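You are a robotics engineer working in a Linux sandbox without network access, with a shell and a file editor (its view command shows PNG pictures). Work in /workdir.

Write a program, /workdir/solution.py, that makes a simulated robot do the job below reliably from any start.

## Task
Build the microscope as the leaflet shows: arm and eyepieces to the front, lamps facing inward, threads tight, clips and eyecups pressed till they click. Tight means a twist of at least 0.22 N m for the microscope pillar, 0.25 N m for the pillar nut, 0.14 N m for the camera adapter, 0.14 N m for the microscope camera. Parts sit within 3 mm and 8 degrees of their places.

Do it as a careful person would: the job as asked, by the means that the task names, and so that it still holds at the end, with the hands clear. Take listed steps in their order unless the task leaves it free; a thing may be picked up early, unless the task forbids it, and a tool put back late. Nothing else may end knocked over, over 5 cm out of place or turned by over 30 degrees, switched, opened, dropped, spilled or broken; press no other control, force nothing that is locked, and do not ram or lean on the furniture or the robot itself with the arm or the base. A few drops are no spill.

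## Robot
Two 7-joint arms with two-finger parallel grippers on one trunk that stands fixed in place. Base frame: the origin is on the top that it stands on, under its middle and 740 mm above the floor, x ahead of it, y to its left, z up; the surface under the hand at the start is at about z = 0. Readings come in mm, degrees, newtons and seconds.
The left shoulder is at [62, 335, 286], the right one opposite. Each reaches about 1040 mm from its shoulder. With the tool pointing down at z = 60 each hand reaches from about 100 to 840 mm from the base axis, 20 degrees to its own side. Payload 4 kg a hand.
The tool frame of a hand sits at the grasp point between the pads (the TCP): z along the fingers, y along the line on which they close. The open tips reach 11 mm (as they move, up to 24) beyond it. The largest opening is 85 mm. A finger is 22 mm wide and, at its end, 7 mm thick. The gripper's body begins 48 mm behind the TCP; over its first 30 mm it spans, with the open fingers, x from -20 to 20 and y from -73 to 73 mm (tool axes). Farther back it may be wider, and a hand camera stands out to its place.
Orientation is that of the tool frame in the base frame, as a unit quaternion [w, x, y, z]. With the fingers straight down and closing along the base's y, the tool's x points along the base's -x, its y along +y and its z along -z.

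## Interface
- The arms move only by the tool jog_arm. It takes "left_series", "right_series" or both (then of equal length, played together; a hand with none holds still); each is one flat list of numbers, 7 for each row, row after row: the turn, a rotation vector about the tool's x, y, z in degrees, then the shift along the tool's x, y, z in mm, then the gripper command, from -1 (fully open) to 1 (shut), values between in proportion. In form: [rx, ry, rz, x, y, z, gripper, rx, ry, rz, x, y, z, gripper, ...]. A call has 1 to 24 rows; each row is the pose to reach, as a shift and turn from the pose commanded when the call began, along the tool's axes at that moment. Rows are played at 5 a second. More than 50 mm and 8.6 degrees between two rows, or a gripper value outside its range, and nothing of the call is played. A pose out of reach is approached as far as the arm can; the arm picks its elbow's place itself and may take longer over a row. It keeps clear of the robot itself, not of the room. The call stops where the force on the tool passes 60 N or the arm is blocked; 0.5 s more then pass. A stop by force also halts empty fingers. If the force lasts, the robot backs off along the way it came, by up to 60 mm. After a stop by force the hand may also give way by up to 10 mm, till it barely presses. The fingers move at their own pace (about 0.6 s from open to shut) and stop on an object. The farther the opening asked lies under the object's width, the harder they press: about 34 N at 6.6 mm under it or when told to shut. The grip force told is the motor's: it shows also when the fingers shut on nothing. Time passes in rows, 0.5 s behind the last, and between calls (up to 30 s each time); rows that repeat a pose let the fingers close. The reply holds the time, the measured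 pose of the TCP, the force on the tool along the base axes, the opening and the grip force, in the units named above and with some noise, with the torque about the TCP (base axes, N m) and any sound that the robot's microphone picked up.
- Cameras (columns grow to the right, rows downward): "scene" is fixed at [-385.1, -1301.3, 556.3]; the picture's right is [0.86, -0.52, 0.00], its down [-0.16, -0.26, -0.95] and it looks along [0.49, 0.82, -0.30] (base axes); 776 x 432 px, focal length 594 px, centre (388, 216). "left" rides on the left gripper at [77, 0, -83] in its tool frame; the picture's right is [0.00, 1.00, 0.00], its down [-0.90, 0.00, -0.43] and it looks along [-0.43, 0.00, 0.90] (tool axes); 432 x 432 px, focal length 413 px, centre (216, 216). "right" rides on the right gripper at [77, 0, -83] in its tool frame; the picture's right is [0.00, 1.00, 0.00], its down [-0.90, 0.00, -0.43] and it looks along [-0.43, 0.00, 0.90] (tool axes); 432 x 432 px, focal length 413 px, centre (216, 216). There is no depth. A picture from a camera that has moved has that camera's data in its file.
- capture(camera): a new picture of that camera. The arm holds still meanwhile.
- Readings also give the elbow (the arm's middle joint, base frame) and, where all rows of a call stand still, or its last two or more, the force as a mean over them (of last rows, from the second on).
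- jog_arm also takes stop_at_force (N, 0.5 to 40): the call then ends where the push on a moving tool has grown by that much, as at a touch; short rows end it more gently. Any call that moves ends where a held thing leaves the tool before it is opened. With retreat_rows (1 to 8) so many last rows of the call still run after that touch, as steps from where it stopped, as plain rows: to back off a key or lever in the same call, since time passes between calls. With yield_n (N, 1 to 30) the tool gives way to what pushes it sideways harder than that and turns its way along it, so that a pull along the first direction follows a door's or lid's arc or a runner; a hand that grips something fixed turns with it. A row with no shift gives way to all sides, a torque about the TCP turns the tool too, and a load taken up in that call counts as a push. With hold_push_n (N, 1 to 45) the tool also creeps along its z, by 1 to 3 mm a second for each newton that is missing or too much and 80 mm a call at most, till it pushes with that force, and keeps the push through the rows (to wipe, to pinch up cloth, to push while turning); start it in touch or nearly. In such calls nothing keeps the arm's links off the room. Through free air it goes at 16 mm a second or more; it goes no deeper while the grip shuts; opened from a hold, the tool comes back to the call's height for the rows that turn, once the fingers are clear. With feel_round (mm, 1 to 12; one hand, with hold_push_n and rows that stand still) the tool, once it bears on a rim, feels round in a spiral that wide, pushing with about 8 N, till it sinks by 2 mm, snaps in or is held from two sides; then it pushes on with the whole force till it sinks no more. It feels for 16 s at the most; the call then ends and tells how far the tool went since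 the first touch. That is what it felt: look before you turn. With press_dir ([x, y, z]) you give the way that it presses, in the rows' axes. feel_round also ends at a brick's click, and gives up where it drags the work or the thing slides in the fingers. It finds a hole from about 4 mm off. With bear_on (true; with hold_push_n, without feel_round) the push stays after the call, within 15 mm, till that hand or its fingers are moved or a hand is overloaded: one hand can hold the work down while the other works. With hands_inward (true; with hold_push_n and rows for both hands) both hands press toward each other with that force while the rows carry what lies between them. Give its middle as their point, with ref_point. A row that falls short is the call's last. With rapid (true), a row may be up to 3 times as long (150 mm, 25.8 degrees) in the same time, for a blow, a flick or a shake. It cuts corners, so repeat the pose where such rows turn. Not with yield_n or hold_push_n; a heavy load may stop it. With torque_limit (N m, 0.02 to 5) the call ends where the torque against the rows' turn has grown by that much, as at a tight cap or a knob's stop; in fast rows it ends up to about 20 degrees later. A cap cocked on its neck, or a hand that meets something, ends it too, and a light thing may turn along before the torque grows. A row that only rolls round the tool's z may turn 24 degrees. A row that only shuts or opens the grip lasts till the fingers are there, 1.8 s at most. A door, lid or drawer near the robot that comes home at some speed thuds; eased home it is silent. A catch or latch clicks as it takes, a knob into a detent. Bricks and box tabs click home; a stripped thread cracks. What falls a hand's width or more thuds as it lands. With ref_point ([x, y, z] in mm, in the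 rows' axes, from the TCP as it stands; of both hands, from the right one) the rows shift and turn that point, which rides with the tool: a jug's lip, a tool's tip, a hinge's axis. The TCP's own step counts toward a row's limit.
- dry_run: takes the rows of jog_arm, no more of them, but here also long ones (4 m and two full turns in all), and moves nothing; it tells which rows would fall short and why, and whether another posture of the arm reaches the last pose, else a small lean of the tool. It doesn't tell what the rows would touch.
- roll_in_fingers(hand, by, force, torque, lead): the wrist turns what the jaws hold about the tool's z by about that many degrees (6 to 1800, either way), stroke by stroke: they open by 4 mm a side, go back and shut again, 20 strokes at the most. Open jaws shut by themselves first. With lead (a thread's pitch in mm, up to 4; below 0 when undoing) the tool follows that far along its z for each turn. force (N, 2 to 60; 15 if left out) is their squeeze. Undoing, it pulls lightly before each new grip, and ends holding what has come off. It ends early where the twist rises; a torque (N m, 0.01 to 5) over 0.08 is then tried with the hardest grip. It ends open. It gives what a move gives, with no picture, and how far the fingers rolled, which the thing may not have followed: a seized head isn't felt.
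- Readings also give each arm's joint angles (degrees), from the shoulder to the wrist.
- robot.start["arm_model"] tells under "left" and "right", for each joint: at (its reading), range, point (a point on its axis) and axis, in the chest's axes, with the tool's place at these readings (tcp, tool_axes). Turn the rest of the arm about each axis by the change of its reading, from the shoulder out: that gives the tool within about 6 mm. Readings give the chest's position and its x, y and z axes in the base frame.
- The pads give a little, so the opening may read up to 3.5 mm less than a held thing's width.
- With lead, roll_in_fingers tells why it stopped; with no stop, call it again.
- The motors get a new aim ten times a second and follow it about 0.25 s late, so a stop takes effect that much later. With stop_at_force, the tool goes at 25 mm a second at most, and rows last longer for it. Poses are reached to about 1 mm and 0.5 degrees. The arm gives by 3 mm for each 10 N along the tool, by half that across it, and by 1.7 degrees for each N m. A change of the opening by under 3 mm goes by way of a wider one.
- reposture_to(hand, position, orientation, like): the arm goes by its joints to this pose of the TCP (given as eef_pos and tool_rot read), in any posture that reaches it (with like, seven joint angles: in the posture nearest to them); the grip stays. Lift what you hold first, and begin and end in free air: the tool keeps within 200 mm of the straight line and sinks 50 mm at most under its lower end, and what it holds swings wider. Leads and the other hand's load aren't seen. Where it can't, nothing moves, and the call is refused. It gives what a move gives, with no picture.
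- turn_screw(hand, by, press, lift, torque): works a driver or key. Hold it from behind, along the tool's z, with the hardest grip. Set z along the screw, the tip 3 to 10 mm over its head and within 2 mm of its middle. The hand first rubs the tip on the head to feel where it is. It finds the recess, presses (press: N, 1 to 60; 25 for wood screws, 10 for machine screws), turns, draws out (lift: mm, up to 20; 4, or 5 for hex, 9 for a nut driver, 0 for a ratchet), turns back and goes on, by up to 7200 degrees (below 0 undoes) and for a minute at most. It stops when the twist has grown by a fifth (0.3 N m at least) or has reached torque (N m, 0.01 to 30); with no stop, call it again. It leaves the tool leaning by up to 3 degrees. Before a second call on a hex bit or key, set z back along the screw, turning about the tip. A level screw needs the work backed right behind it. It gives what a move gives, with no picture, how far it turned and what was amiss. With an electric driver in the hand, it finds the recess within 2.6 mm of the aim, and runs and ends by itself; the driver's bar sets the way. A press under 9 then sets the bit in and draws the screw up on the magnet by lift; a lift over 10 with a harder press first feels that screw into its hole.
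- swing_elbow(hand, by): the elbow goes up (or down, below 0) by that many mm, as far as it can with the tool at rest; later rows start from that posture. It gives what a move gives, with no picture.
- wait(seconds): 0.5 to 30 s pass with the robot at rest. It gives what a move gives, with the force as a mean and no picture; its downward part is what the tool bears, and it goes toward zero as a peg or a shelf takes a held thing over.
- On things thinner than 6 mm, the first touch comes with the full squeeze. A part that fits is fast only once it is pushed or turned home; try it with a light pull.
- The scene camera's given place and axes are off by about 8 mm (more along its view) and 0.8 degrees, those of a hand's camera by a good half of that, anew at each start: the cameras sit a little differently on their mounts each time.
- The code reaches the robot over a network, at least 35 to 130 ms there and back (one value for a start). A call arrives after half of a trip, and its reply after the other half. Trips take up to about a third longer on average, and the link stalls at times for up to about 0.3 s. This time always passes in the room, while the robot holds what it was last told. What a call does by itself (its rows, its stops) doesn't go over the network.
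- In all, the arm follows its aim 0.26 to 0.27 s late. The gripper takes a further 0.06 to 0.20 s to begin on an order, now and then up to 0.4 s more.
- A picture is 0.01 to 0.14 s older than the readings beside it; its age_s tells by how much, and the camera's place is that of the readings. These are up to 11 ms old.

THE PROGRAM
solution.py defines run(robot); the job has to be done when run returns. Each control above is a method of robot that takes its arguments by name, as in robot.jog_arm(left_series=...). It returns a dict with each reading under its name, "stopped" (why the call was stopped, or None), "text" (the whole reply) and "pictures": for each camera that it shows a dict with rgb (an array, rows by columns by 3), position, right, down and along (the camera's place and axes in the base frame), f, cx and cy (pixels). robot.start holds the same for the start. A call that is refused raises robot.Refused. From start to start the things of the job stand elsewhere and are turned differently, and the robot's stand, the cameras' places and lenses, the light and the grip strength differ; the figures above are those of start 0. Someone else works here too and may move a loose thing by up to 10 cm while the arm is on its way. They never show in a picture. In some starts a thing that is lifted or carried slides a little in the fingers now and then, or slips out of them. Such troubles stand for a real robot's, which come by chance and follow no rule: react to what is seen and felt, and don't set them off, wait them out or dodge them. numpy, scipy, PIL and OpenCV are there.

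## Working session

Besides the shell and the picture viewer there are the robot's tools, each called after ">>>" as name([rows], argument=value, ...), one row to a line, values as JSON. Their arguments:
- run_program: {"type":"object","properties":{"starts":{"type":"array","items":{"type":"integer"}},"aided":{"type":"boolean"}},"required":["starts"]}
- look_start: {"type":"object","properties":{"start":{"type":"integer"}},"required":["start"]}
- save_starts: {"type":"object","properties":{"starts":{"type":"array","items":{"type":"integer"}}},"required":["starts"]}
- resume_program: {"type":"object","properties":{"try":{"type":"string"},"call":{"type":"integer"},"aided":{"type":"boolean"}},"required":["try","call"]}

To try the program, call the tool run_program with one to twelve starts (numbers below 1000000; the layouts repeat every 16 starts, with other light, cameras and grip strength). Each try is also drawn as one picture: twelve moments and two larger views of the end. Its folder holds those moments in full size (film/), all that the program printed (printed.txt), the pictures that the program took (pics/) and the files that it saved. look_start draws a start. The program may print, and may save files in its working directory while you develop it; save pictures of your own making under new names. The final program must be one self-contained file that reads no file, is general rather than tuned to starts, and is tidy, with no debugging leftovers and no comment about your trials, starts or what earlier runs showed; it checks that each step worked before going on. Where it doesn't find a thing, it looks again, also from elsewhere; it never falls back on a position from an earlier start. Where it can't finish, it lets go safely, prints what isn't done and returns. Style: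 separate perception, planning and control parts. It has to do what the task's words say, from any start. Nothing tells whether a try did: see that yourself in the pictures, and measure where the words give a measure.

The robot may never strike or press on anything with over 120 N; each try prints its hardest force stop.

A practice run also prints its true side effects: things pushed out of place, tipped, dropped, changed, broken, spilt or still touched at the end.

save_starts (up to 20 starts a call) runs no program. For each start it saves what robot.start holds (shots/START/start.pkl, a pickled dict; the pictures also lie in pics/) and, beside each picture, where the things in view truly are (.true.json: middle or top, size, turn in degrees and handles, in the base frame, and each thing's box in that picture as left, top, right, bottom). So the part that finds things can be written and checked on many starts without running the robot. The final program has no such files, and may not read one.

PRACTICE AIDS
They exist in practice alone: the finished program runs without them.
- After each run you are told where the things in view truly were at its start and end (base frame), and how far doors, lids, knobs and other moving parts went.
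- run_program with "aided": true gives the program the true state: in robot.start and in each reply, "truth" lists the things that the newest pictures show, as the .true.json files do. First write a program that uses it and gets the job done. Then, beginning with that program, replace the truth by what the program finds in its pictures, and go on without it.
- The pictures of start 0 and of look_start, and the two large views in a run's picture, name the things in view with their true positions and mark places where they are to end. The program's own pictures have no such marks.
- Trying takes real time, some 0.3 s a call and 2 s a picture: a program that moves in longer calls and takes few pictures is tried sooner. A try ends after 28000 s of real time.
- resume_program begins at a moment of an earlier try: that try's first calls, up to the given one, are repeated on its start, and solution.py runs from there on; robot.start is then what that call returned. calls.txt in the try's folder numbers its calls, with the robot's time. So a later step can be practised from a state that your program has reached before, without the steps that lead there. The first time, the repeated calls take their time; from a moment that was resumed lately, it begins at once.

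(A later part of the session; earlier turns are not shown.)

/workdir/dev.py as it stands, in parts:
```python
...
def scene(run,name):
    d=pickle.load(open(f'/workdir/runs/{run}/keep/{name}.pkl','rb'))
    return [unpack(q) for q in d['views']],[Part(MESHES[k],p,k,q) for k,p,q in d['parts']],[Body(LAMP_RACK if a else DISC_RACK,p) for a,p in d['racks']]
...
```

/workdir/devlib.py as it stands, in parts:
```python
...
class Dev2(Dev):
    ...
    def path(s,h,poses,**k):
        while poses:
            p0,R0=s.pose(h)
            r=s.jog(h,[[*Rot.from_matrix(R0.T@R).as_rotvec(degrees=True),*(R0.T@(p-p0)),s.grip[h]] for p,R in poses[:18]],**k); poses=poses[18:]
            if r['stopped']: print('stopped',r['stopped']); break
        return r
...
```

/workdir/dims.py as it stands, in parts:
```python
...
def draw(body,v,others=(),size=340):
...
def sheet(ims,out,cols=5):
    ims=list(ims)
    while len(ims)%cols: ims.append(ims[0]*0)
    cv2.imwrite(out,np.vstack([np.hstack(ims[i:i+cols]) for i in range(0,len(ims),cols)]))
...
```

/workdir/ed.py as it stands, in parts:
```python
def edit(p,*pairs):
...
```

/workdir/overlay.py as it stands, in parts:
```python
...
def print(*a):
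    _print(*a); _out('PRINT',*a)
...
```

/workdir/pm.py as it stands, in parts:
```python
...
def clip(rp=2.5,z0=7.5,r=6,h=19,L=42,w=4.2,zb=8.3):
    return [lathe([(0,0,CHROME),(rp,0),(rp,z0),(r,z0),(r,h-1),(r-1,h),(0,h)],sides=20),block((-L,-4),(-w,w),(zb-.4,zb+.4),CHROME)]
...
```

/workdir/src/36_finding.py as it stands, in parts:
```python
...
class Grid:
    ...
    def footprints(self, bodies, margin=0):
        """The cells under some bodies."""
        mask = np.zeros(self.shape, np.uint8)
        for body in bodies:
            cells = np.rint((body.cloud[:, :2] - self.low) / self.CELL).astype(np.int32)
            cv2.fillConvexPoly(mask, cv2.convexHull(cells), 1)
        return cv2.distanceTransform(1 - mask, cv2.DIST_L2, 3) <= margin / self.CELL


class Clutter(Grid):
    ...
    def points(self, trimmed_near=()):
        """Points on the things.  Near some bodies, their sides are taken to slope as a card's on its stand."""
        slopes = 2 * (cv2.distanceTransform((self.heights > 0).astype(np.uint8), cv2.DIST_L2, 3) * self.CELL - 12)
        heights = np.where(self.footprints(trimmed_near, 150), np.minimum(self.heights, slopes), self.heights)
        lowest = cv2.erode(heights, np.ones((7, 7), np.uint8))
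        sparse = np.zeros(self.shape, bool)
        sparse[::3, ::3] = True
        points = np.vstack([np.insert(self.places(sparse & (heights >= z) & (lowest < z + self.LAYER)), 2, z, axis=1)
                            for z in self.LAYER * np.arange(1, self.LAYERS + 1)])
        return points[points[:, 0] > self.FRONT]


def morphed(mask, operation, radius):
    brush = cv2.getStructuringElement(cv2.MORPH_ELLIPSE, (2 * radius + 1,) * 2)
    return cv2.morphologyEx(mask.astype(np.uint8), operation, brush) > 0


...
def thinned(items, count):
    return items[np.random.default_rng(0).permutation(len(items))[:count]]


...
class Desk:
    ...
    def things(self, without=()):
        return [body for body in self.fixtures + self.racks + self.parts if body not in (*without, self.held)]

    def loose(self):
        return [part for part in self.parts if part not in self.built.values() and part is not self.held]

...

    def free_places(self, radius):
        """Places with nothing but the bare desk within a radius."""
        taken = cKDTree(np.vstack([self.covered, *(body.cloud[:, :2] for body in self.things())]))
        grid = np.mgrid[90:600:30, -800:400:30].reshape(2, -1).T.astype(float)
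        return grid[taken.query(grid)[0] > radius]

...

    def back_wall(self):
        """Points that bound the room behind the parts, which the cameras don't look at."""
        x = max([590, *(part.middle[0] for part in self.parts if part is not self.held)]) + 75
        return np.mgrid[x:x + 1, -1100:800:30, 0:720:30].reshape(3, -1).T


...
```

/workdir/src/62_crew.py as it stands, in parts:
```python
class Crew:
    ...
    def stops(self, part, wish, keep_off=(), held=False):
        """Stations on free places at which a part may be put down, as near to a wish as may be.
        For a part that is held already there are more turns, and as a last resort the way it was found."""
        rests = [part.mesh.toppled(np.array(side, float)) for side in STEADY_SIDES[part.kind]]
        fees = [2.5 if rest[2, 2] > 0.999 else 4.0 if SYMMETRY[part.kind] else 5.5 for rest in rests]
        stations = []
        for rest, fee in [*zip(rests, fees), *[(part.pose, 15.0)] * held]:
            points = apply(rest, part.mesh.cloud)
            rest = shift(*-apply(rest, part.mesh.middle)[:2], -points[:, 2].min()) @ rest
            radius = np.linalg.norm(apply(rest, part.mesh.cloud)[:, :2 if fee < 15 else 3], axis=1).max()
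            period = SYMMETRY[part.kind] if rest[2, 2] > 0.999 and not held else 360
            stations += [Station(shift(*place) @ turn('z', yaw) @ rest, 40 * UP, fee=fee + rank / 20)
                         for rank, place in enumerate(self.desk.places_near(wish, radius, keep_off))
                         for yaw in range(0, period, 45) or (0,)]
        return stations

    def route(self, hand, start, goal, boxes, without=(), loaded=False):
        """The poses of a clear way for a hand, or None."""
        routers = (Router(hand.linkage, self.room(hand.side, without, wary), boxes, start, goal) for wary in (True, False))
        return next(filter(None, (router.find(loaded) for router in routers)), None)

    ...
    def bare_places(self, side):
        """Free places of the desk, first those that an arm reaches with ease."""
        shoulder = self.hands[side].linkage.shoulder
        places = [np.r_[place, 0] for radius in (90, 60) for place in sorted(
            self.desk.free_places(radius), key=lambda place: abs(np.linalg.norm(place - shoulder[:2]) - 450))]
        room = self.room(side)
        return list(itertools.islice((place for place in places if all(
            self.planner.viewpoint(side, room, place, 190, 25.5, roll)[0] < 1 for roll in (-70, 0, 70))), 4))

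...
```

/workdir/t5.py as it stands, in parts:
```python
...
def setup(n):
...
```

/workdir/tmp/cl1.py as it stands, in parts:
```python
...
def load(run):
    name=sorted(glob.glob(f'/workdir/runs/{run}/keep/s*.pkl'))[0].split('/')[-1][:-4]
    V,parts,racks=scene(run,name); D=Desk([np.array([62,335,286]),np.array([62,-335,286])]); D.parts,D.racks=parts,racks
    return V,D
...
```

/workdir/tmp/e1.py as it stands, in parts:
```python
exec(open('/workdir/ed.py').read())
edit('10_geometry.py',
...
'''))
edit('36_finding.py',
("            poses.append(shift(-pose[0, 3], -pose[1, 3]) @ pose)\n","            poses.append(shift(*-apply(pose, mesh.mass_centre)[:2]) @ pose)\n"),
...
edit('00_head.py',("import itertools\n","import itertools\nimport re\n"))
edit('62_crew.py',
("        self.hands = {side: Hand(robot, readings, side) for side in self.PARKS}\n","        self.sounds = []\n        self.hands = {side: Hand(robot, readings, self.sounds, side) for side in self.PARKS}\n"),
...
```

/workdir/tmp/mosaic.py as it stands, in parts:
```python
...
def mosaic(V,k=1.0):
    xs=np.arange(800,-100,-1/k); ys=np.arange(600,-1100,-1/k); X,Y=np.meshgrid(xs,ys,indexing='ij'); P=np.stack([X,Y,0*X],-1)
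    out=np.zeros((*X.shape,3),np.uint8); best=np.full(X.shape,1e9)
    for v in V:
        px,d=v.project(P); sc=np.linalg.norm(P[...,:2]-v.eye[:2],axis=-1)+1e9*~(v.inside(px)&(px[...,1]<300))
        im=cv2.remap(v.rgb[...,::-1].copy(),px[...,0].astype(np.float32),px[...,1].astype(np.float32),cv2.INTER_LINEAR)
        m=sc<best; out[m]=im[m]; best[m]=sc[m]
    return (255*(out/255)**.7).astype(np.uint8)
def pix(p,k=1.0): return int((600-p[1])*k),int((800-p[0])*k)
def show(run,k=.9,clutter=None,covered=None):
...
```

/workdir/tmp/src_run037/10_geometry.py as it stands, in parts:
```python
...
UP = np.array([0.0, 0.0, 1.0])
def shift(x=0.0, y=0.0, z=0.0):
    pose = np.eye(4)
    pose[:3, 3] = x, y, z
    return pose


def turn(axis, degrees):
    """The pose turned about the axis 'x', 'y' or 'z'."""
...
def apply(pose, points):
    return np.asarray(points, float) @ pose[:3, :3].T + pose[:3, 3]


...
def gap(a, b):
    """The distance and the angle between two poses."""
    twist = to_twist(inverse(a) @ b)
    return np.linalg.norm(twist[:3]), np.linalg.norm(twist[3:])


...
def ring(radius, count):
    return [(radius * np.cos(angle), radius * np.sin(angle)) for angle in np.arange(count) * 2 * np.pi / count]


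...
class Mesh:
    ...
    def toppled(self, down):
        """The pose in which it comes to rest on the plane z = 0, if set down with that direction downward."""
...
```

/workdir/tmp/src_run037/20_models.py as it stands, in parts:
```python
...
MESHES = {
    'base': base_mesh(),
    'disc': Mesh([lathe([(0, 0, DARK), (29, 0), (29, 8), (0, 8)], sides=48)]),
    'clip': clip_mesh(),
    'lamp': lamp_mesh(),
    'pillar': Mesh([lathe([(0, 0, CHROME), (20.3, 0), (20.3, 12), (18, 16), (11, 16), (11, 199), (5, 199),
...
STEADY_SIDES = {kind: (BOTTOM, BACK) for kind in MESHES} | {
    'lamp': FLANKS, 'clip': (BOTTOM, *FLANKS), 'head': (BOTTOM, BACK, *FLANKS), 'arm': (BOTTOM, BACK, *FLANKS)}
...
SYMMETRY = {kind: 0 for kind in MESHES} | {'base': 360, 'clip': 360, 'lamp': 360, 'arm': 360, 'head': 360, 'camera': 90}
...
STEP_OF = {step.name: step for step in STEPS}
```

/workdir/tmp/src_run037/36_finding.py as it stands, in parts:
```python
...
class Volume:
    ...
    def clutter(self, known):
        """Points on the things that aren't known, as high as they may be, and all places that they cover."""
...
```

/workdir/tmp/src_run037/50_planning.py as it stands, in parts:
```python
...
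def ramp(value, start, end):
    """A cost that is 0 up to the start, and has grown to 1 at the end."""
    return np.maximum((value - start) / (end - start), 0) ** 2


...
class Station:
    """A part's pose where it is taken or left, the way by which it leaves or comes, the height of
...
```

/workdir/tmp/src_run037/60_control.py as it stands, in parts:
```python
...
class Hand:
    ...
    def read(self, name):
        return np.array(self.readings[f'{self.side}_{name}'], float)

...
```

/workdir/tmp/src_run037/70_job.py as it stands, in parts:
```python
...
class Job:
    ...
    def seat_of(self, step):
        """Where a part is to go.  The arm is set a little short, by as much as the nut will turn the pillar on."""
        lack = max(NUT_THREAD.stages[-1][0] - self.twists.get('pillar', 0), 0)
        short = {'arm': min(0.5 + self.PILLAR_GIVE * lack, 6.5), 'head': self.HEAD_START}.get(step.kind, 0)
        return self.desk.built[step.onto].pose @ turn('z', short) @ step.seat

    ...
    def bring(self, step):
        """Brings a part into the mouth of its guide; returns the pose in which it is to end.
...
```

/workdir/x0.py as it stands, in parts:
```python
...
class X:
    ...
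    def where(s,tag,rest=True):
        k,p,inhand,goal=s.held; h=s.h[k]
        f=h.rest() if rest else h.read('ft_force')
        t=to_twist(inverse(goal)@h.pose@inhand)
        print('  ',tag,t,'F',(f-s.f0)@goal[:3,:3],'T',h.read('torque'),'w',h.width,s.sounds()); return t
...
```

```bash
cd /workdir && sed -n 95,264p src/20_models.py
```

```text
# Things that stay where they are.  A rack's frame lies under the first thing that it holds.
SOCKETS, POSTS = (0, 70), ((20, -68), (20, -110))
SOCKET_SOLID = (26, 26, 1, [(0, 3, WOOD), (0, 24), (6.3, 24), (6.3, 3), (None, 3)])
SOCKET = Mesh([slab(*SOCKET_SOLID)])
LAMP_RACK = Mesh([block((-20, 64), (-22.5, 92.5), (0, 3), WOOD, 3), *(slab(*SOCKET_SOLID, shift(y=y)) for y in SOCKETS)])
DISC_RACK = Mesh([block((-32, 32), (-123, 33), (0, 3), WOOD, 3), lathe([(20, 3, WOOD), (20, 12), (0, 12)]),
                  *(lathe([(7.5, 3, WOOD), (7.5, 13.6), (2.8, 13.6), (2.8, 6), (0, 6)], shift(*post), 16) for post in POSTS)])
PEDESTAL = Mesh([lathe([(47, 0, WHITE), (47, 290), (35, 330), (0, 340)], sides=20)])
MAST = Mesh([lathe([(38, 0, GREY), (38, 90), (0, 90)], sides=16), rod((0, 0, 60), (-260, 0, 620), 24, GREY)])


def fingertip_reach(width):
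    """How far the fingertips stand out beyond the TCP."""
    return np.interp(width, [0, 15, 42, 65, 85], [23.9, 24.3, 22.3, 17.9, 10.9])


def finger_boxes(width):
    """The bounds (x, y, z) of the links of both fingers in the tool frame."""
    tip, inner = fingertip_reach(width), width / 2
    links = [(11, inner, inner + 7, tip - 38, tip), (7.5, inner + 7, inner + 14, tip - 45, tip - 7),
             (14, inner, inner + 32, tip - 58, tip - 38), (20, inner / 2, 50 + 0.28 * width, -50, tip - 50)]
    return [((-half, half), sorted((side * near, side * far)), (back, front))
            for half, near, far, back, front in links for side in (-1, 1)]


def hand_boxes(width):
    """The fingers, the gripper's body and the cameras on it."""
    spread = 62 + 0.14 * width
    return np.array(finger_boxes(width) + [
        ((-20, 20), (-spread, spread), (-95, -46)), ((-57, 97), (-23, 23), (-140, -76)),
        ((-38, 38), (-42, 42), (-140, -88)), ((-45, 90), (-46, 46), (-190, -140))])


@dataclass(frozen=True)
class Grip:
    """Where the fingers take a part: across a width, between a floor and a top, in the part's axes or in
    axes turned from them.  Beyond the shoulder's radius their corners may dip under the floor.
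    Where the part lies on its side, there is some room under the middle of the grip."""
    width: float
    floor: float
    top: float
    azimuths: tuple = tuple(range(0, 360, 15))
    centre: float = 0.0
    shoulder: float = 22.0
    turned: tuple = ('x', 0)
    room: float = 0.0

    @property
    def thin(self):
        """Whether the fingers' opening doesn't tell if the part is between them."""
        return self.width < 4


SQUARE, LENGTHWISE, CROSSWISE = (0, 90, 180, 270), (90, 270), (0, 180)
FLIPPED = ('x', 180)

# The first grip is the one to fit a part with; the others serve where it has fallen over or is hemmed in.
GRIPS = {
    'disc': (Grip(58, 3.4, 8), Grip(58, 1.4, 8), Grip(58, -6.6, 0, turned=FLIPPED)),
    'clip': (Grip(12, 10.3, 18, shoulder=4.2), Grip(12, -17.5, -7.3, CROSSWISE, shoulder=6, turned=FLIPPED),
             Grip(12, -4, 6, CROSSWISE, 13, turned=('y', -90)),
             Grip(7.6, 6.3, 11, CROSSWISE, -20), Grip(7.6, -11.5, -6.8, CROSSWISE, -20, turned=FLIPPED),
             *(Grip(0.8, floor, 42, LENGTHWISE, 8.9, turned=('y', -90), room=4.1) for floor in (10, 20, 30))),
    'lamp': (Grip(16, 24.5, 44.5, SQUARE, shoulder=12), Grip(16, 33, 44.5, SQUARE, shoulder=12),
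             Grip(11.5, -21, 0, SQUARE, shoulder=9, turned=FLIPPED, room=2),
             Grip(29.4, 50, 64, LENGTHWISE, -42, turned=('y', 47), room=-6.7)),
    'pillar': (Grip(22, 165, 199), Grip(22, 80, 199), Grip(22, 50, 199, room=3)),
    'sleeve': (Grip(34, 72, 104), Grip(34, 45, 104), Grip(34, 25, 104)),
    'arm': (Grip(68, 37, 55, LENGTHWISE, -6), Grip(50, 30, 60, CROSSWISE, 16), Grip(68, 18, 55, LENGTHWISE, -6),
            Grip(50, -30, 0, CROSSWISE, 16, turned=FLIPPED), Grip(39.2, -15, 0, CROSSWISE, -44, turned=FLIPPED),
            Grip(60, -12, 28, LENGTHWISE, -30, turned=('y', 90))),
    'collar': (Grip(38, 3, 20),),
    'nut': (Grip(39.5, 3, 15.6), Grip(39.5, -15.6, 0, turned=FLIPPED)),
    'zoom': (Grip(58, 77, 100), Grip(58, 52, 100), Grip(52, 25, 47, shoulder=30), Grip(52, -47, -18.5, turned=FLIPPED)),
    'head': (Grip(32, 52.7, 65, centre=9), Grip(56, 18, 47, LENGTHWISE), Grip(56, -44, -15, LENGTHWISE, turned=FLIPPED),
             Grip(40, -10, 0, turned=FLIPPED), Grip(65, -16, 7, LENGTHWISE, 32.5, turned=('y', -90)),
             Grip(65, -2, 20, LENGTHWISE, -32.5, turned=('y', 90))),
    'relay': (Grip(20, 15.5, 26), Grip(20, 3, 26), Grip(20, -23, 0, turned=FLIPPED)),
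    'adapter': (Grip(34, 24.5, 38), Grip(40, 2, 19), Grip(40, -19, 0, turned=FLIPPED)),
    'camera': (Grip(48, 20, 44, SQUARE), Grip(48, 10, 44, SQUARE), Grip(48, -40, -8, SQUARE, turned=FLIPPED)),
    'eyepiece': (Grip(30, 27, 46.6), Grip(22.4, -23, 0, turned=FLIPPED)),
    'eyecup': (Grip(35, 2.5, 17), Grip(35, -14.5, 0, turned=FLIPPED)),
}
PILLAR_FOOT = Grip(40.6, 2, 12)

# The sides on which a part lies steadily enough to be put down for a while.
BOTTOM, BACK, FLANKS = (0, 0, -1), (1, 0, 0), ((0, 1, 0), (0, -1, 0))
STEADY_SIDES = {kind: (BOTTOM, BACK) for kind in MESHES} | {
    'lamp': FLANKS, 'clip': (BOTTOM, *FLANKS), 'head': (BOTTOM, BACK, *FLANKS), 'arm': (BOTTOM, BACK, *FLANKS)}

WEIGHTS = {kind: 0.5 for kind in MESHES} | {'pillar': 4.1, 'arm': 3.7, 'zoom': 3.7, 'head': 3.4, 'camera': 1.2}

# The turn about its own axis after which a part looks the same; 0 for round parts.
SYMMETRY = {kind: 0 for kind in MESHES} | {'base': 360, 'clip': 360, 'lamp': 360, 'arm': 360, 'head': 360, 'camera': 90}


@dataclass(frozen=True)
class Thread:
    """A part rests this high on the start of its thread, and is pushed (N) as it runs down by its turns.
    It needs a twist (N m).  It is tightened stage by stage, each a twist and a push, as far as the fingers can."""
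    start: float
    turns: int
    push: float
    needed: float
    stages: tuple

    @property
    def last_push(self):
        """The push for the last stretch before the stages."""
        return max(self.push, 0.55 * self.stages[0][1])

    @property
    def enough(self):
        """A twist that leaves no doubt."""
        return self.needed + 0.02


PILLAR_THREAD = Thread(6.4, 4, 4, 0.22, ((0.25, 0), (0.33, 0)))
NUT_THREAD = Thread(9, 6, 4, 0.25, ((0.29, 0), (0.33, 0)))

# The head sits loosely on the zoom body, so only a push keeps it from turning along.
ADAPTER_THREAD, CAMERA_THREAD = Thread(3, 3, 9, 0.14, ((0.19, 25),)), Thread(2, 3, 9, 0.14, ((0.19, 25),))


@dataclass(frozen=True)
class Step:
    """A step of the leaflet: a part goes in by a depth, to its seat on a part built before.
    It has a lead if the first stretch of that way is a loose fit."""
    name: str
    kind: str
    onto: str
    seat: np.ndarray
    depth: float
    lead: float = 0.0
    click: bool = False
    thread: Thread = None

    @property
    def mouth(self):
        """The height over its seat at which the part enters the close fit."""
        return self.depth - self.lead

    @property
    def rest(self):
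        """The height over its seat at which the part first bears."""
        return self.thread.start if self.thread else 0.0


STEPS = [
    Step('stage disc', 'disc', 'base', shift(-20, 0, 20.5), 2.2),
    *(Step(f'{name} clip', 'clip', 'base', shift(26, 22 * side, 20.4), 7.3, click=True)
      for name, side in (('first', 1), ('second', -1))),
    *(Step(f'{name} lamp', 'lamp', 'base', shift(-20, 72 * side, 20) @ turn('z', -90 * side), 22)
      for name, side in (('first', 1), ('second', -1))),
    Step('pillar', 'pillar', 'base', shift(75, 0, 20), 14.5, thread=PILLAR_THREAD),
    Step('riser sleeve', 'sleeve', 'pillar', shift(z=16), 195, lead=12),
    Step('focus arm', 'arm', 'pillar', shift(z=120), 91, lead=12),
    Step('collar', 'collar', 'pillar', shift(z=180), 31, lead=12),
    Step('pillar nut', 'nut', 'pillar', shift(z=200), 11, thread=NUT_THREAD),
    Step('zoom body', 'zoom', 'focus arm', shift(-95, 0, 15.4 - 48), 48, lead=18.5),
    Step('viewing head', 'head', 'zoom body', shift(z=89), 11),
    Step('relay lens', 'relay', 'viewing head', shift(9, 0, 51.5), 13.5),
    Step('camera adapter', 'adapter', 'viewing head', shift(9, 0, 57), 8, thread=ADAPTER_THREAD),
    Step('camera', 'camera', 'camera adapter', shift(z=38) @ turn('z', -8), 6, thread=CAMERA_THREAD),
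    *(Step(f'{name} eyepiece', 'eyepiece', 'viewing head', tube_mouth(side) @ shift(z=-24.5), 24.5)
      for name, side in (('first', 1), ('second', -1))),
    *(Step(f'{name} eyecup', 'eyecup', f'{name} eyepiece', shift(z=46.6), 5.4, click=True)
      for name in ('first', 'second')),
]
STEP_OF = {step.name: step for step in STEPS}
```

```bash
cd /workdir && cat > tmp/fp.py <<'E'
import sys; A=sys.argv[1:]; sys.argv=['x']
exec(open('/workdir/tmp/mosaic.py').read().split("if __name__")[0])
exec(open('/workdir/t5.py').read().split("if __name__")[0])
LATEST={int(r.split('start')[1])%16:os.path.basename(r) for r in sorted(glob.glob('/workdir/runs/03[67]_*'))}
ims=[]
for n in map(int,A):
    job,out,desc=setup(n); D=job.desk; k=.55
    a,im=show(LATEST[n],k,D.clutter,D.covered); im=cv2.addWeighted(a,.6,im,.4,0)
    for r,c in ((45,(0,255,255)),(75,(0,255,0))):
        for p in D.free_places(r): cv2.circle(im,pix(p,k),3,c,-1)
    ims.append(im)
cv2.imwrite('/workdir/tmp/a.png',np.vstack([np.hstack(ims[:2]),np.hstack(ims[2:])]))
E
OMP_NUM_THREADS=1 python3 tmp/fp.py 13 10 8 12
```

```text
(no output)
```

View /workdir/tmp/a.png

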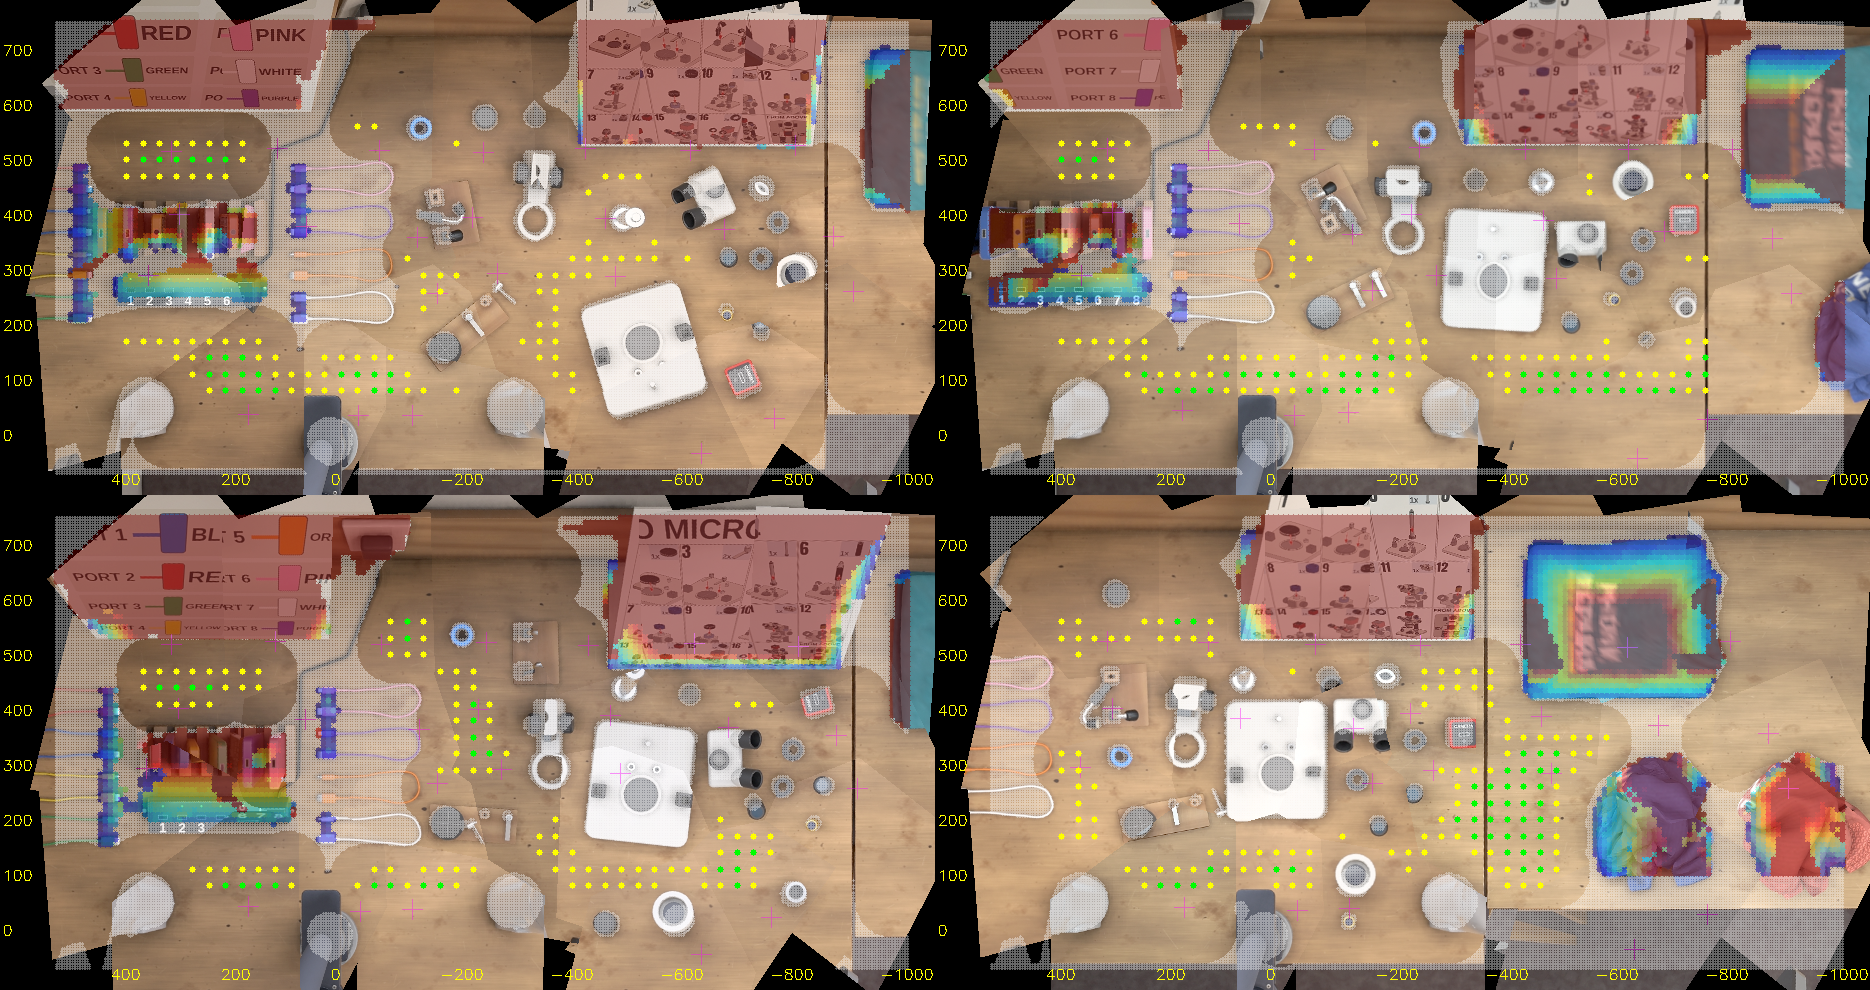

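```bash
cd /workdir && cat ed.py lib.py && cat > tmp/q.py <<'E'
exec(open('/workdir/dev.py').read())
for k in MESHES:
    if k=='base': continue
    m=MESHES[k]; o=[]
    for side in STEADY_SIDES[k]:
        rest=m.toppled(np.array(side,float)); P=apply(rest,m.cloud); c=apply(rest,m.middle)[:2]
        (cx,cy),r=cv2.minEnclosingCircle(P[:,:2].astype(np.float32))
        o.append('%.0f/%.0f'%(np.linalg.norm(P[:,:2]-c,axis=1).max(),r))
    print(k,o)
E
OMP_NUM_THREADS=1 python3 tmp/q.py; grep -h "plan \(lamp\|clip\)\|PRINT" runs/03[67]_start{74,76,77,90,92,93,88}/log.txt 2>/dev/null | head -80
```

```text
def edit(p,*pairs):
    p='/workdir/src/'+p; s=open(p).read()
    for a,b in pairs:
        if isinstance(a,tuple):
            assert s.count(a[0])==1,(p,a[0],s.count(a[0])); i=s.index(a[0]); j=s.index(a[1],i+1) if a[1] else len(s); s=s[:i]+b+s[j:]
        else:
            assert s.count(a)==1,(p,a,s.count(a)); s=s.replace(a,b)
    open(p,'w').write(s)
import glob,pickle,time,sys
for _f in sorted(glob.glob('/workdir/src/*.py')): exec(compile(open(_f).read(),_f,'exec'))
np.set_printoptions(precision=2,suppress=True,linewidth=160)
def loadv(f,width=None):
    d=pickle.load(open(f,'rb')); T=d['told']
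    v=View(dict(rgb=d['rgb'],position=T[:3,3],right=T[:3,0],down=T[:3,1],along=T[:3,2],f=d['f'],cx=d['rgb'].shape[1]/2,cy=d['rgb'].shape[0]/2),d.get('side')); v.pose=d['pose']; v.d=d
    if d.get('hand') is not None and d.get('width') is not None: v.own_parts=[Body(Mesh([block(*b,DARK) for b in finger_boxes(d['width'])]),d['hand'])]
    return v
def draw(body,v,others=(),size=340,pad=12):
    o=Outline(body,v,others)
    if not len(o.index): return np.zeros((size,size,3),np.uint8)
    c=(o.pixels.min(0)+o.pixels.max(0))/2; r=np.ptp(o.pixels,axis=0).max()/2+pad; k=size/2/r
    im=cv2.warpAffine(v.rgb[...,::-1].copy(),np.array([[k,0,size/2-k*c[0]],[0,k,size/2-k*c[1]]]),(size,size),flags=cv2.INTER_CUBIC)
    im=(255*(im/255)**.75).astype(np.uint8)
    pl,f=o.nearest(np.zeros(len(o.index)),1.0)
    for p,ff in zip((o.pixels-c)*k+size/2,f): cv2.circle(im,(int(p[0]*16),int(p[1]*16)),14,(0,255,0) if ff>.3 else (0,0,255),-1,cv2.LINE_AA,4)
    return im
def sheet(ims,out='/workdir/tmp/a.png',cols=5):
    ims=list(ims)
    while len(ims)%cols: ims.append(ims[0]*0)
    cv2.imwrite(out,np.vstack([np.hstack(ims[i:i+cols]) for i in range(0,len(ims),cols)]))
disc ['29/29', '29/29']
clip ['24/23', '25/24', '25/24']
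lamp ['47/44', '47/44']
pillar ['20/20', '107/106']
sleeve ['17/17', '55/55']
arm ['81/80', '50/49', '85/84', '85/84']
collar ['19/19', '21/21']
nut ['20/20', '22/21']
zoom ['30/30', '58/56']
head ['62/60', '56/55', '53/50', '53/50']
relay ['10/10', '16/16']
adapter ['20/20', '29/27']
camera ['32/32', '32/30']
eyepiece ['15/15', '29/28']
eyecup ['18/18', '20/19']
 216    295 plan clip right grip 0 tilt 0 az 330 len 7.70 cost 1.86
 270    355 plan clip right grip 0 tilt 0 az 0 len 7.70 cost 1.88
 334    427 plan lamp left grip 0 tilt -15 az 0 len 18.16 cost 1.84
 421    545 plan lamp right grip 2 tilt 90 az 270 len 21.00 cost 19.03 via [ 48. 116.] up 0.01
 475    606 plan lamp right grip 0 tilt 35 az 90 len 11.60 cost 11.54 via [ 286. -486.] up 1.00
 533    689 plan lamp right grip 0 tilt 15 az 180 len 18.16 cost 1.90
 775   1056 PRINT The arm has slid in the fingers by 4 mm and 2 degrees.
1172   1650 PRINT The relay has slid in the fingers by 3 mm and 0 degrees.
1455   2100 PRINT Trying to fit the first eyepiece: the right arm was stopped: stopped in row 10 (right hand): the held thing left the tool; the commanded pose is now the measured one.
1580   2268 PRINT Trying to fit the second eyepiece: the right arm was stopped: stopped in row 8 (right hand): the held thing left the tool; the commanded pose is now the measured one.
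1729   2451 PRINT Trying to fit the second eyepiece: the eyepiece is not to be seen.
1845   2611 PRINT Trying to fit the second eyepiece: the eyepiece is not to be seen.
1957   2773 PRINT Trying to fit the second eyepiece: the eyepiece is not to be seen.
2072   2937 PRINT Trying to fit the second eyepiece: the eyepiece is not to be seen.
2185   3092 PRINT Trying to fit the second eyepiece: the eyepiece is not to be seen.
2313   3296 PRINT Trying to fit the second eyepiece: the eyepiece is not where it seemed to be.
2453   3502 PRINT Trying to fit the second eyepiece: the eyepiece is not to be seen.
2567   3663 PRINT Trying to fit the second eyepiece: the eyepiece is not to be seen.
2567   3663 PRINT Giving up: dev: too many troubles.
2567   3663 PRINT Not done: fit the second eyepiece, fit the first eyecup, make sure that the first eyecup holds, fit the second eyecup, make sure that the second eyecup holds, make sure that the arm points to the front, make sure that the head points to the front.
 216    319 plan clip right grip 0 tilt 0 az 15 len 7.70 cost 1.40
 294    424 plan clip right grip 0 tilt -90 az 270 len 7.70 cost 11.85 via [ 81. 208.] up 0.00
 346    512 plan clip right grip 0 tilt 35 az 90 len 4.76 cost 5.96
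 407    612 plan clip left grip 0 tilt 0 az 285 len 7.70 cost 0.70
 437    650 plan clip left grip 0 tilt 0 az 270 len 7.70 cost 0.70
 470    692 plan lamp right grip 1 tilt 0 az 180 len 11.50 cost 2.21
 543    786 plan lamp left grip 0 tilt -55 az 270 len 10.55 cost 10.05
 548    806 PRINT Trying to fit the second lamp: a part has been moved.
 577    855 plan lamp left grip 0 tilt -55 az 270 len 10.55 cost 10.42
 581    874 PRINT Trying to fit the second lamp: a part has been moved.
 611    923 plan lamp left grip 0 tilt -55 az 270 len 10.55 cost 10.33
 615    941 PRINT Trying to fit the second lamp: a part has been moved.
 644    992 plan lamp left grip 0 tilt -55 az 270 len 10.55 cost 10.26
 648   1013 PRINT Trying to fit the second lamp: a part has been moved.
 677   1066 plan lamp left grip 0 tilt -55 az 270 len 10.55 cost 10.07
 702   1117 PRINT The lamp has slid in the fingers by 8 mm and 25 degrees.
 702   1117 PRINT Trying to fit the second lamp: the lamp sits badly in the fingers.
 760   1246 plan lamp left grip 0 tilt -55 az 270 len 10.55 cost 5.64
1709   2775 PRINT Trying to fit the second eyepiece: the left arm was stopped: stopped in row 1 (left hand): the held thing left the tool; the commanded pose is now the measured one.
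1976   3145 PRINT The microscope is built.
 215    292 plan clip right grip 0 tilt 15 az 0 len 6.57 cost 2.50
 292    389 PRINT Trying to fit the second clip: no hand can bring the clip to its place.
 305    426 PRINT Trying to fit the second clip: no hand can bring the clip to its place.
 318    462 PRINT Trying to fit the second clip: no hand can bring the clip to its place.
 332    506 PRINT Trying to fit the second clip: no hand can bring the clip to its place.
 345    548 PRINT Trying to fit the second clip: no hand can bring the clip to its place.
 358    591 PRINT Trying to fit the second clip: no hand can bring the clip to its place.
 372    635 PRINT Trying to fit the second clip: no hand can bring the clip to its place.
 385    677 PRINT Trying to fit the second clip: no hand can bring the clip to its place.
 398    719 PRINT Trying to fit the second clip: no hand can bring the clip to its place.
 413    761 PRINT Trying to fit the second clip: no hand can bring the clip to its place.
 413    761 PRINT Giving up: dev: too many troubles.
 413    761 PRINT Not done: fit the second clip, straighten the second clip, make sure that the second clip holds, fit the first lamp, fit the second lamp, fit the pillar, make sure that the pillar is tight, fit the riser sleeve, fit the focus arm, fit the collar, fit the pillar nut, turn the arm to the front, fit the zoom body, fit the viewing head, straighten the head by the viewing head, fit the relay lens, fit the camera adapter, straighten the head by the camera adapter, fit the camera, turn the head to the front, fit the first eyepiece, fit the second eyepiece, fit the first eyecup, make sure that the first eyecup holds, fit the second eyecup, make sure that the second eyecup holds, make sure that the arm points to the front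, make sure that the head points to the front.
 216    276 plan clip right grip 0 tilt 0 az 345 len 7.70 cost 1.85
 284    342 plan clip right grip 0 tilt 0 az 0 len 7.70 cost 1.87
 346    405 plan lamp left grip 0 tilt -15 az 0 len 18.16 cost 1.84
 422    492 plan lamp right grip 2 tilt 90 az 270 len 21.00 cost 18.97 via [ 48. 176.] up 0.01
 448    523 PRINT The lamp has slid in the fingers by 1 mm and 2 degrees.
 484    568 plan lamp right grip 0 tilt 35 az 90 len 11.60 cost 11.27 via [ 286. -486.] up 1.00
 573    674 plan lamp right grip 0 tilt 15 az 180 len 18.16 cost 1.90
1228   1587 PRINT The adapter has slid in the fingers by 3 mm and 0 degrees.
1336   1764 PRINT The camera has slid in the fingers by 3 mm and 1 degrees.
1414   1912 PRINT The eyepiece has slid in the fingers by 3 mm and 2 degrees.
1729   2257 PRINT The microscope is built.
 207    277 plan clip right grip 0 tilt 0 az 15 len 7.70 cost 1.40
 287    369 plan clip right grip 0 tilt -90 az 270 len 7.70 cost 11.83 via [ 81. 208.] up 0.00
 347    447 plan clip right grip 0 tilt 35 az 90 len 4.76 cost 5.94
 413    524 plan lamp right grip 1 tilt 0 az 180 len 11.50 cost 2.22
 486    606 plan lamp left grip 0 tilt -55 az 270 len 10.55 cost 10.29
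1975   2567 PRINT The microscope is built.
 211    297 plan clip right grip 0 tilt 15 az 0 len 6.57 cost 2.54
 293    400 plan clip left grip 0 tilt -90 az 270 len 7.70 cost 13.06 via [498. 199.] up 0.00
 349    477 plan clip right grip 0 tilt 45 az 90 len 3.50 cost 7.34
 351    483 PRINT Trying to fit the second clip: the right arm was stopped: stopped in row 7 (right hand): the force on the tool passed its limit at 65 N (the readings are from after the stop); the commanded pose is now the measured one.
 376    522 plan clip right grip 0 tilt 45 az 90 len 3.50 cost 7.32
 392    547 PRINT Trying to fit the second clip: the fingers missed the clip.
 421    596 PRINT Trying to fit the second clip: the clip is not where it seemed to be.
 587    849 PRINT Trying to fit the second clip: the clip is not where it seemed to be.
 753   1103 PRINT Trying to fit the second clip: the clip is not where it seemed to be.
 901   1301 PRINT Trying to fit the second clip: the clip is not to be seen.
```

```bash
cd /workdir && grep -n "free_places\|places_near\|covered" src/*.py overlay.py t*.py | grep -v "^t[35]" ; cat > tmp/e.py <<'E'
exec(open('/workdir/ed.py').read())
edit('36_finding.py',
(("    def free_places(self, radius):","    def back_wall"),
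'''    def spare_room(self, without=()):
        """The bare parts of the desk.  The dark and cramped corners beside tall clutter don't count."""
        return SpareRoom(self.LOW, self.HIGH, self.things(without), self.covered, self.clutter[self.clutter[:, 2] > 100])

'''),
("def morphed(mask, operation, radius):",
'''class SpareRoom(Grid):
    """How far it is from each cell to the nearest thing."""

    PLACES = np.mgrid[90:600:15, -800:400:15].reshape(2, -1).T.astype(float)

    def __init__(self, low, high, known, covered, tall):
        super().__init__(low, high)
        self.gaps = np.minimum.reduce([self.distances(self.footprints(known)), self.distances(self.marked(covered)) - 10,
                                       self.distances(self.marked(tall[:, :2])) - 80])

    def cells(self, points):
        cells = np.clip(np.rint((points - self.low) / self.CELL), 0, np.array(self.shape[::-1]) - 1).astype(int)
        return cells[..., 1], cells[..., 0]

    def marked(self, points):
        mask = np.zeros(self.shape, bool)
        mask[self.cells(points)] = True
        return mask

    def bare(self, radius):
        """Places with nothing but the desk within a radius."""
        return self.PLACES[self.gaps[self.cells(self.PLACES)] > radius]

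    def best_for(self, outline, wish, keep_off, count):
        """Places for a thing, well apart and away from some points, with costs for being cramped or far from a wish."""
        places, chosen = self.PLACES, []
        gaps = self.gaps[self.cells(places[:, None] + outline)].min(1)
        costs = np.where(gaps > 12, 2 * ramp(gaps, 55, 12) + np.linalg.norm(places - wish[:2], axis=1) / 400, np.inf)
        for point in keep_off:
            costs[np.linalg.norm(places - point[:2], axis=1) < np.linalg.norm(outline, axis=1).max() + 110] = np.inf
        while len(chosen) < count and costs.min() < np.inf:
            chosen.append((places[costs.argmin()], costs.min()))
            costs[np.linalg.norm(places - chosen[-1][0], axis=1) < 70] = np.inf
        return chosen


def morphed(mask, operation, radius):'''),
("        return cv2.distanceTransform(1 - mask, cv2.DIST_L2, 3) <= margin / self.CELL\n",
'''        return self.distances(mask > 0) <= margin

    def distances(self, mask):
        """How far each cell is from the marked ones."""
        return self.CELL * cv2.distanceTransform(np.uint8(~mask), cv2.DIST_L2, 5)
'''),
("2 * (cv2.distanceTransform((self.heights > 0).astype(np.uint8), cv2.DIST_L2, 3) * self.CELL - 12)","2 * (self.distances(self.heights == 0) - 12)"),
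)
edit('62_crew.py',
(("        stations = []\n        for rest, fee in","    def route("),
'''        spare, stations = self.desk.spare_room([part]), []
        for rest, fee in [*zip(rests, fees), *[(part.pose, 15.0)] * held]:
            rest = shift(*-apply(rest, part.mesh.middle)[:2], -apply(rest, part.mesh.cloud)[:, 2].min()) @ rest
            period = SYMMETRY[part.kind] if rest[2, 2] > 0.999 and not held else 360
            for yaw in range(0, period, 45) or (0,):
                pose = turn('z', yaw) @ rest
                outline = apply(pose, thinned(part.mesh.cloud, 150))[:, :2] if fee < 15 else np.array(ring(part.mesh.radius, 16))
                stations += [Station(shift(*place) @ pose, 40 * UP, fee=fee + cost)
                             for place, cost in spare.best_for(outline, np.array(wish), keep_off, 11)]
        return stations

'''),
("""        shoulder = self.hands[side].linkage.shoulder
""","""        shoulder, spare = self.hands[side].linkage.shoulder, self.desk.spare_room()
"""),
("for radius in (90, 60) for place in sorted(\n            self.desk.free_places(radius), key","for radius in (80, 52) for place in sorted(\n            spare.bare(radius)[::3], key"),
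)
E
python3 tmp/e.py; grep -n "def ring" -A4 src/10_geometry.py; grep -n "def ramp" src/*; (UPTO=5 OMP_NUM_THREADS=1 python3 t5.py 13 10 8 0 > tmp/t5a.txt 2>&1 &  UPTO=5 OMP_NUM_THREADS=1 python3 t5.py 12 7 9 14 > tmp/t5b.txt 2>&1; wait); cat tmp/t5a.txt tmp/t5b.txt
```

```text
src/36_finding.py:98:        self.covered = morphed(bulky | strange & foreign, cv2.MORPH_CLOSE, 22) | ~seen
src/36_finding.py:419:        self.covered = np.zeros((0, 2))
src/36_finding.py:443:        self.covered = clutter.places(clutter.covered)
src/36_finding.py:549:    def free_places(self, radius):
src/36_finding.py:551:        taken = cKDTree(np.vstack([self.covered, *(body.cloud[:, :2] for body in self.things())]))
src/36_finding.py:555:    def places_near(self, wish, radius, keep_off):
src/36_finding.py:559:            for place in sorted(self.free_places(radius + margin), key=lambda place: np.linalg.norm(place - wish[:2])):
src/62_crew.py:50:                         for rank, place in enumerate(self.desk.places_near(wish, radius, keep_off))
src/62_crew.py:205:            self.desk.free_places(radius), key=lambda place: abs(np.linalg.norm(place - shoulder[:2]) - 450))]
overlay.py:45:      clutter=d.clutter,least=d.least_clutter,covered=d.covered,twists=job.twists,strength=job.planner.strength,hands={k:(h.command,h.mount_error,h.mount) for k,h in job.crew.hands.items()},
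overlay.py:60:    d.racks=[Body(LAMP_RACK if a else DISC_RACK,p) for a,p in S['racks']]; d.clutter,d.covered,d.least_clutter=S['clutter'],S['covered'],S['least']; job.twists=S['twists']; job.planner.strength=S['strength']
79:def ring(radius, count):
80-    return [(radius * np.cos(angle), radius * np.sin(angle)) for angle in np.arange(count) * 2 * np.pi / count]
81-
82-
83-def lathe(profile, pose=np.eye(4), sides=36):
src/50_planning.py:79:def ramp(value, start, end):
13 11s disc R0:45/2.9, clip R0:15/2.5, clip* L5:-90/27.7>(603,-71), clip* R0:45/9.0, lamp R0:15/1.9, lamp* R3:-70/12.9>(132,203), lamp* R0:55/4.3
10 8s disc R0:0/2.9, clip R0:0/1.9, clip R0:0/1.9, lamp L0:-15/1.8, lamp* R2:90/20.1>(144,49), lamp* R0:35/12.7@, lamp R0:15/1.9
8 9s disc R0:45/2.9, clip R0:35/2.7, clip* L0:35/14.5>(316,-231), clip* R0:0/1.6, lamp L0:-35/2.5, lamp R0:15/2.0
0 7s disc R0:0/1.4, clip R0:0/1.4, clip R0:0/1.4, lamp R0:15/2.1, lamp* R2:90/11.8>(553,72), lamp* L0:-45/4.4
12 9s disc R0:0/1.4, clip R0:0/1.4, clip* R0:-90/12.2>(96,193), clip* R0:35/5.8, lamp R1:0/2.2, lamp* L1:70/19.0>(568,147), lamp* L0:35/5.1
7 8s disc R0:45/2.9, clip L0:-15/2.1, clip* L0:-90/13.2>(96,58), clip* L0:-45/6.3, lamp L0:-15/1.9, lamp R0:15/1.8
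9 6s disc L0:0/1.8, clip L0:0/1.6, clip L0:0/1.8, lamp L1:-15/4.5, lamp* L0:-70/5.5
14 6s disc L0:0/1.4, clip L0:0/1.4, clip* L0:-45/8.7, lamp L0:-15/2.1, lamp R0:25/2.3
```

```bash
cd /workdir && ls runs/037_start93/keep/s* runs/036_start77/keep/s* runs/037_start93/state runs/036_start77/state runs/037_start91/keep/s* runs/037_start91/state | tr '\n' ' '; cat > tmp/t7.py <<'E'
import sys; A=sys.argv[1:]
exec(open('/workdir/t5.py').read().split("if __name__")[0])
def from_scene(run,name):
    """state: the last checkpoint before the scene, loose parts from the scene; clutter from the offline desk"""
    job,out,desc=setup(int(run.split('start')[1])%16); d=job.desk
    st=[f for f in sorted(glob.glob(f'/workdir/runs/{run}/state/*.pkl')) if int(f[-8:-4])<=int(name[1:])][-1]; S=pickle.load(open(st,'rb'))
    V,parts,racks=scene(run,name); d.parts=parts; d.racks=racks
    d.built={k:min([p for p in parts if p.kind==S['parts'][i][0]],key=lambda p:gap(p.pose,S['parts'][i][1])[0]) for k,i in S['built'].items()}
    job.planner.strength=S['strength']
    F=job.fitter; job.insert=lambda step,spin:job.seat_of(step)@spin; F.seat=lambda *a:None; F.let_go=lambda:None
    return job,out,V
def attempt(job,out,step):
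    t=time.time()
    try: job.bring(STEP_OF[step])
    except Trouble as e: out.append('FAIL '+str(e))
    print('%.0fs'%(time.time()-t),', '.join(out),flush=True)
E
cat > tmp/q.py <<'E'
exec(open('/workdir/tmp/t7.py').read())
ims=[]
for run,name in (('037_start93',0),('036_start77',0),('037_start91','s0508')):
    name=name or sorted(glob.glob(f'/workdir/runs/{run}/keep/s*.pkl'))[1][-9:-4]
    job,out,V=from_scene(run,name); c=[p for p in job.desk.loose() if p.kind=='clip']; print(run,name,[(p.pose[:3,3],p.lean,p.quality) for p in c],list(job.desk.built))
    ims+=[draw(c[-1],v,pad=50) for v in (V*3)[:3]]
    attempt(job,out,'second clip' if 'first clip' in job.desk.built else 'first clip')
sheet(ims,cols=3)
E
OMP_NUM_THREADS=1 python3 tmp/q.py
```

```text
runs/036_start77/keep/s0121.pkl runs/036_start77/keep/s0292.pkl runs/036_start77/keep/s0305.pkl runs/036_start77/keep/s0318.pkl runs/036_start77/keep/s0332.pkl runs/036_start77/keep/s0345.pkl runs/036_start77/keep/s0358.pkl runs/036_start77/keep/s0372.pkl runs/036_start77/keep/s0385.pkl runs/036_start77/keep/s0398.pkl runs/036_start77/keep/s0413.pkl runs/037_start91/keep/s0121.pkl runs/037_start91/keep/s0347.pkl runs/037_start91/keep/s0367.pkl runs/037_start91/keep/s0388.pkl runs/037_start91/keep/s0409.pkl runs/037_start91/keep/s0430.pkl runs/037_start91/keep/s0449.pkl runs/037_start91/keep/s0469.pkl runs/037_start91/keep/s0488.pkl runs/037_start91/keep/s0508.pkl runs/037_start93/keep/s0118.pkl runs/037_start93/keep/s0290.pkl runs/037_start93/keep/s0346.pkl runs/037_start93/keep/s0373.pkl runs/037_start93/keep/s0421.pkl runs/037_start93/keep/s0436.pkl runs/037_start93/keep/s0565.pkl runs/037_start93/keep/s0587.pkl runs/037_start93/keep/s0602.pkl runs/037_start93/keep/s0733.pkl runs/037_start93/keep/s0753.pkl runs/037_start93/keep/s0770.pkl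 runs/037_start93/keep/s0901.pkl runs/037_start93/keep/s1027.pkl runs/037_start93/keep/s1045.pkl runs/037_start93/keep/s1095.pkl runs/037_start93/keep/s1112.pkl runs/037_start93/keep/s1168.pkl runs/037_start93/keep/s1222.pkl runs/037_start93/keep/s1416.pkl runs/037_start93/keep/s1468.pkl runs/037_start93/keep/s1485.pkl runs/037_start93/keep/s1516.pkl  runs/036_start77/state: 0155.pkl 0212.pkl 0277.pkl  runs/037_start91/state: 0150.pkl 0207.pkl 0269.pkl  runs/037_start93/state: 0151.pkl 0208.pkl 0274.pkl 1284.pkl 1313.pkl 1339.pkl 1400.pkl 037_start93 s0290 [(array([ 271.3 , -298.19,    5.99]), np.float64(89.95807835253356), np.float64(0.6744980658472148))] ['base', 'stage disc', 'first clip']
3s clip* L0:-90/17.1>(544,-222), clip* R0:45/9.5
036_start77 s0292 [(array([ 270.55, -298.3 ,    9.65]), np.float64(103.42814179770421), np.float64(0.6714901345161622))] ['base', 'stage disc', 'first clip']
3s clip* R5:90/26.5>(544,-222), clip* R0:45/9.5
037_start91 s0508 [(array([316.31,  31.75,  39.16]), np.float64(165.45508371524457), np.float64(0.774748876599964))] ['base', 'stage disc', 'first clip']
2s !C, !C, !C, FAIL no hand can bring the clip to its place
```

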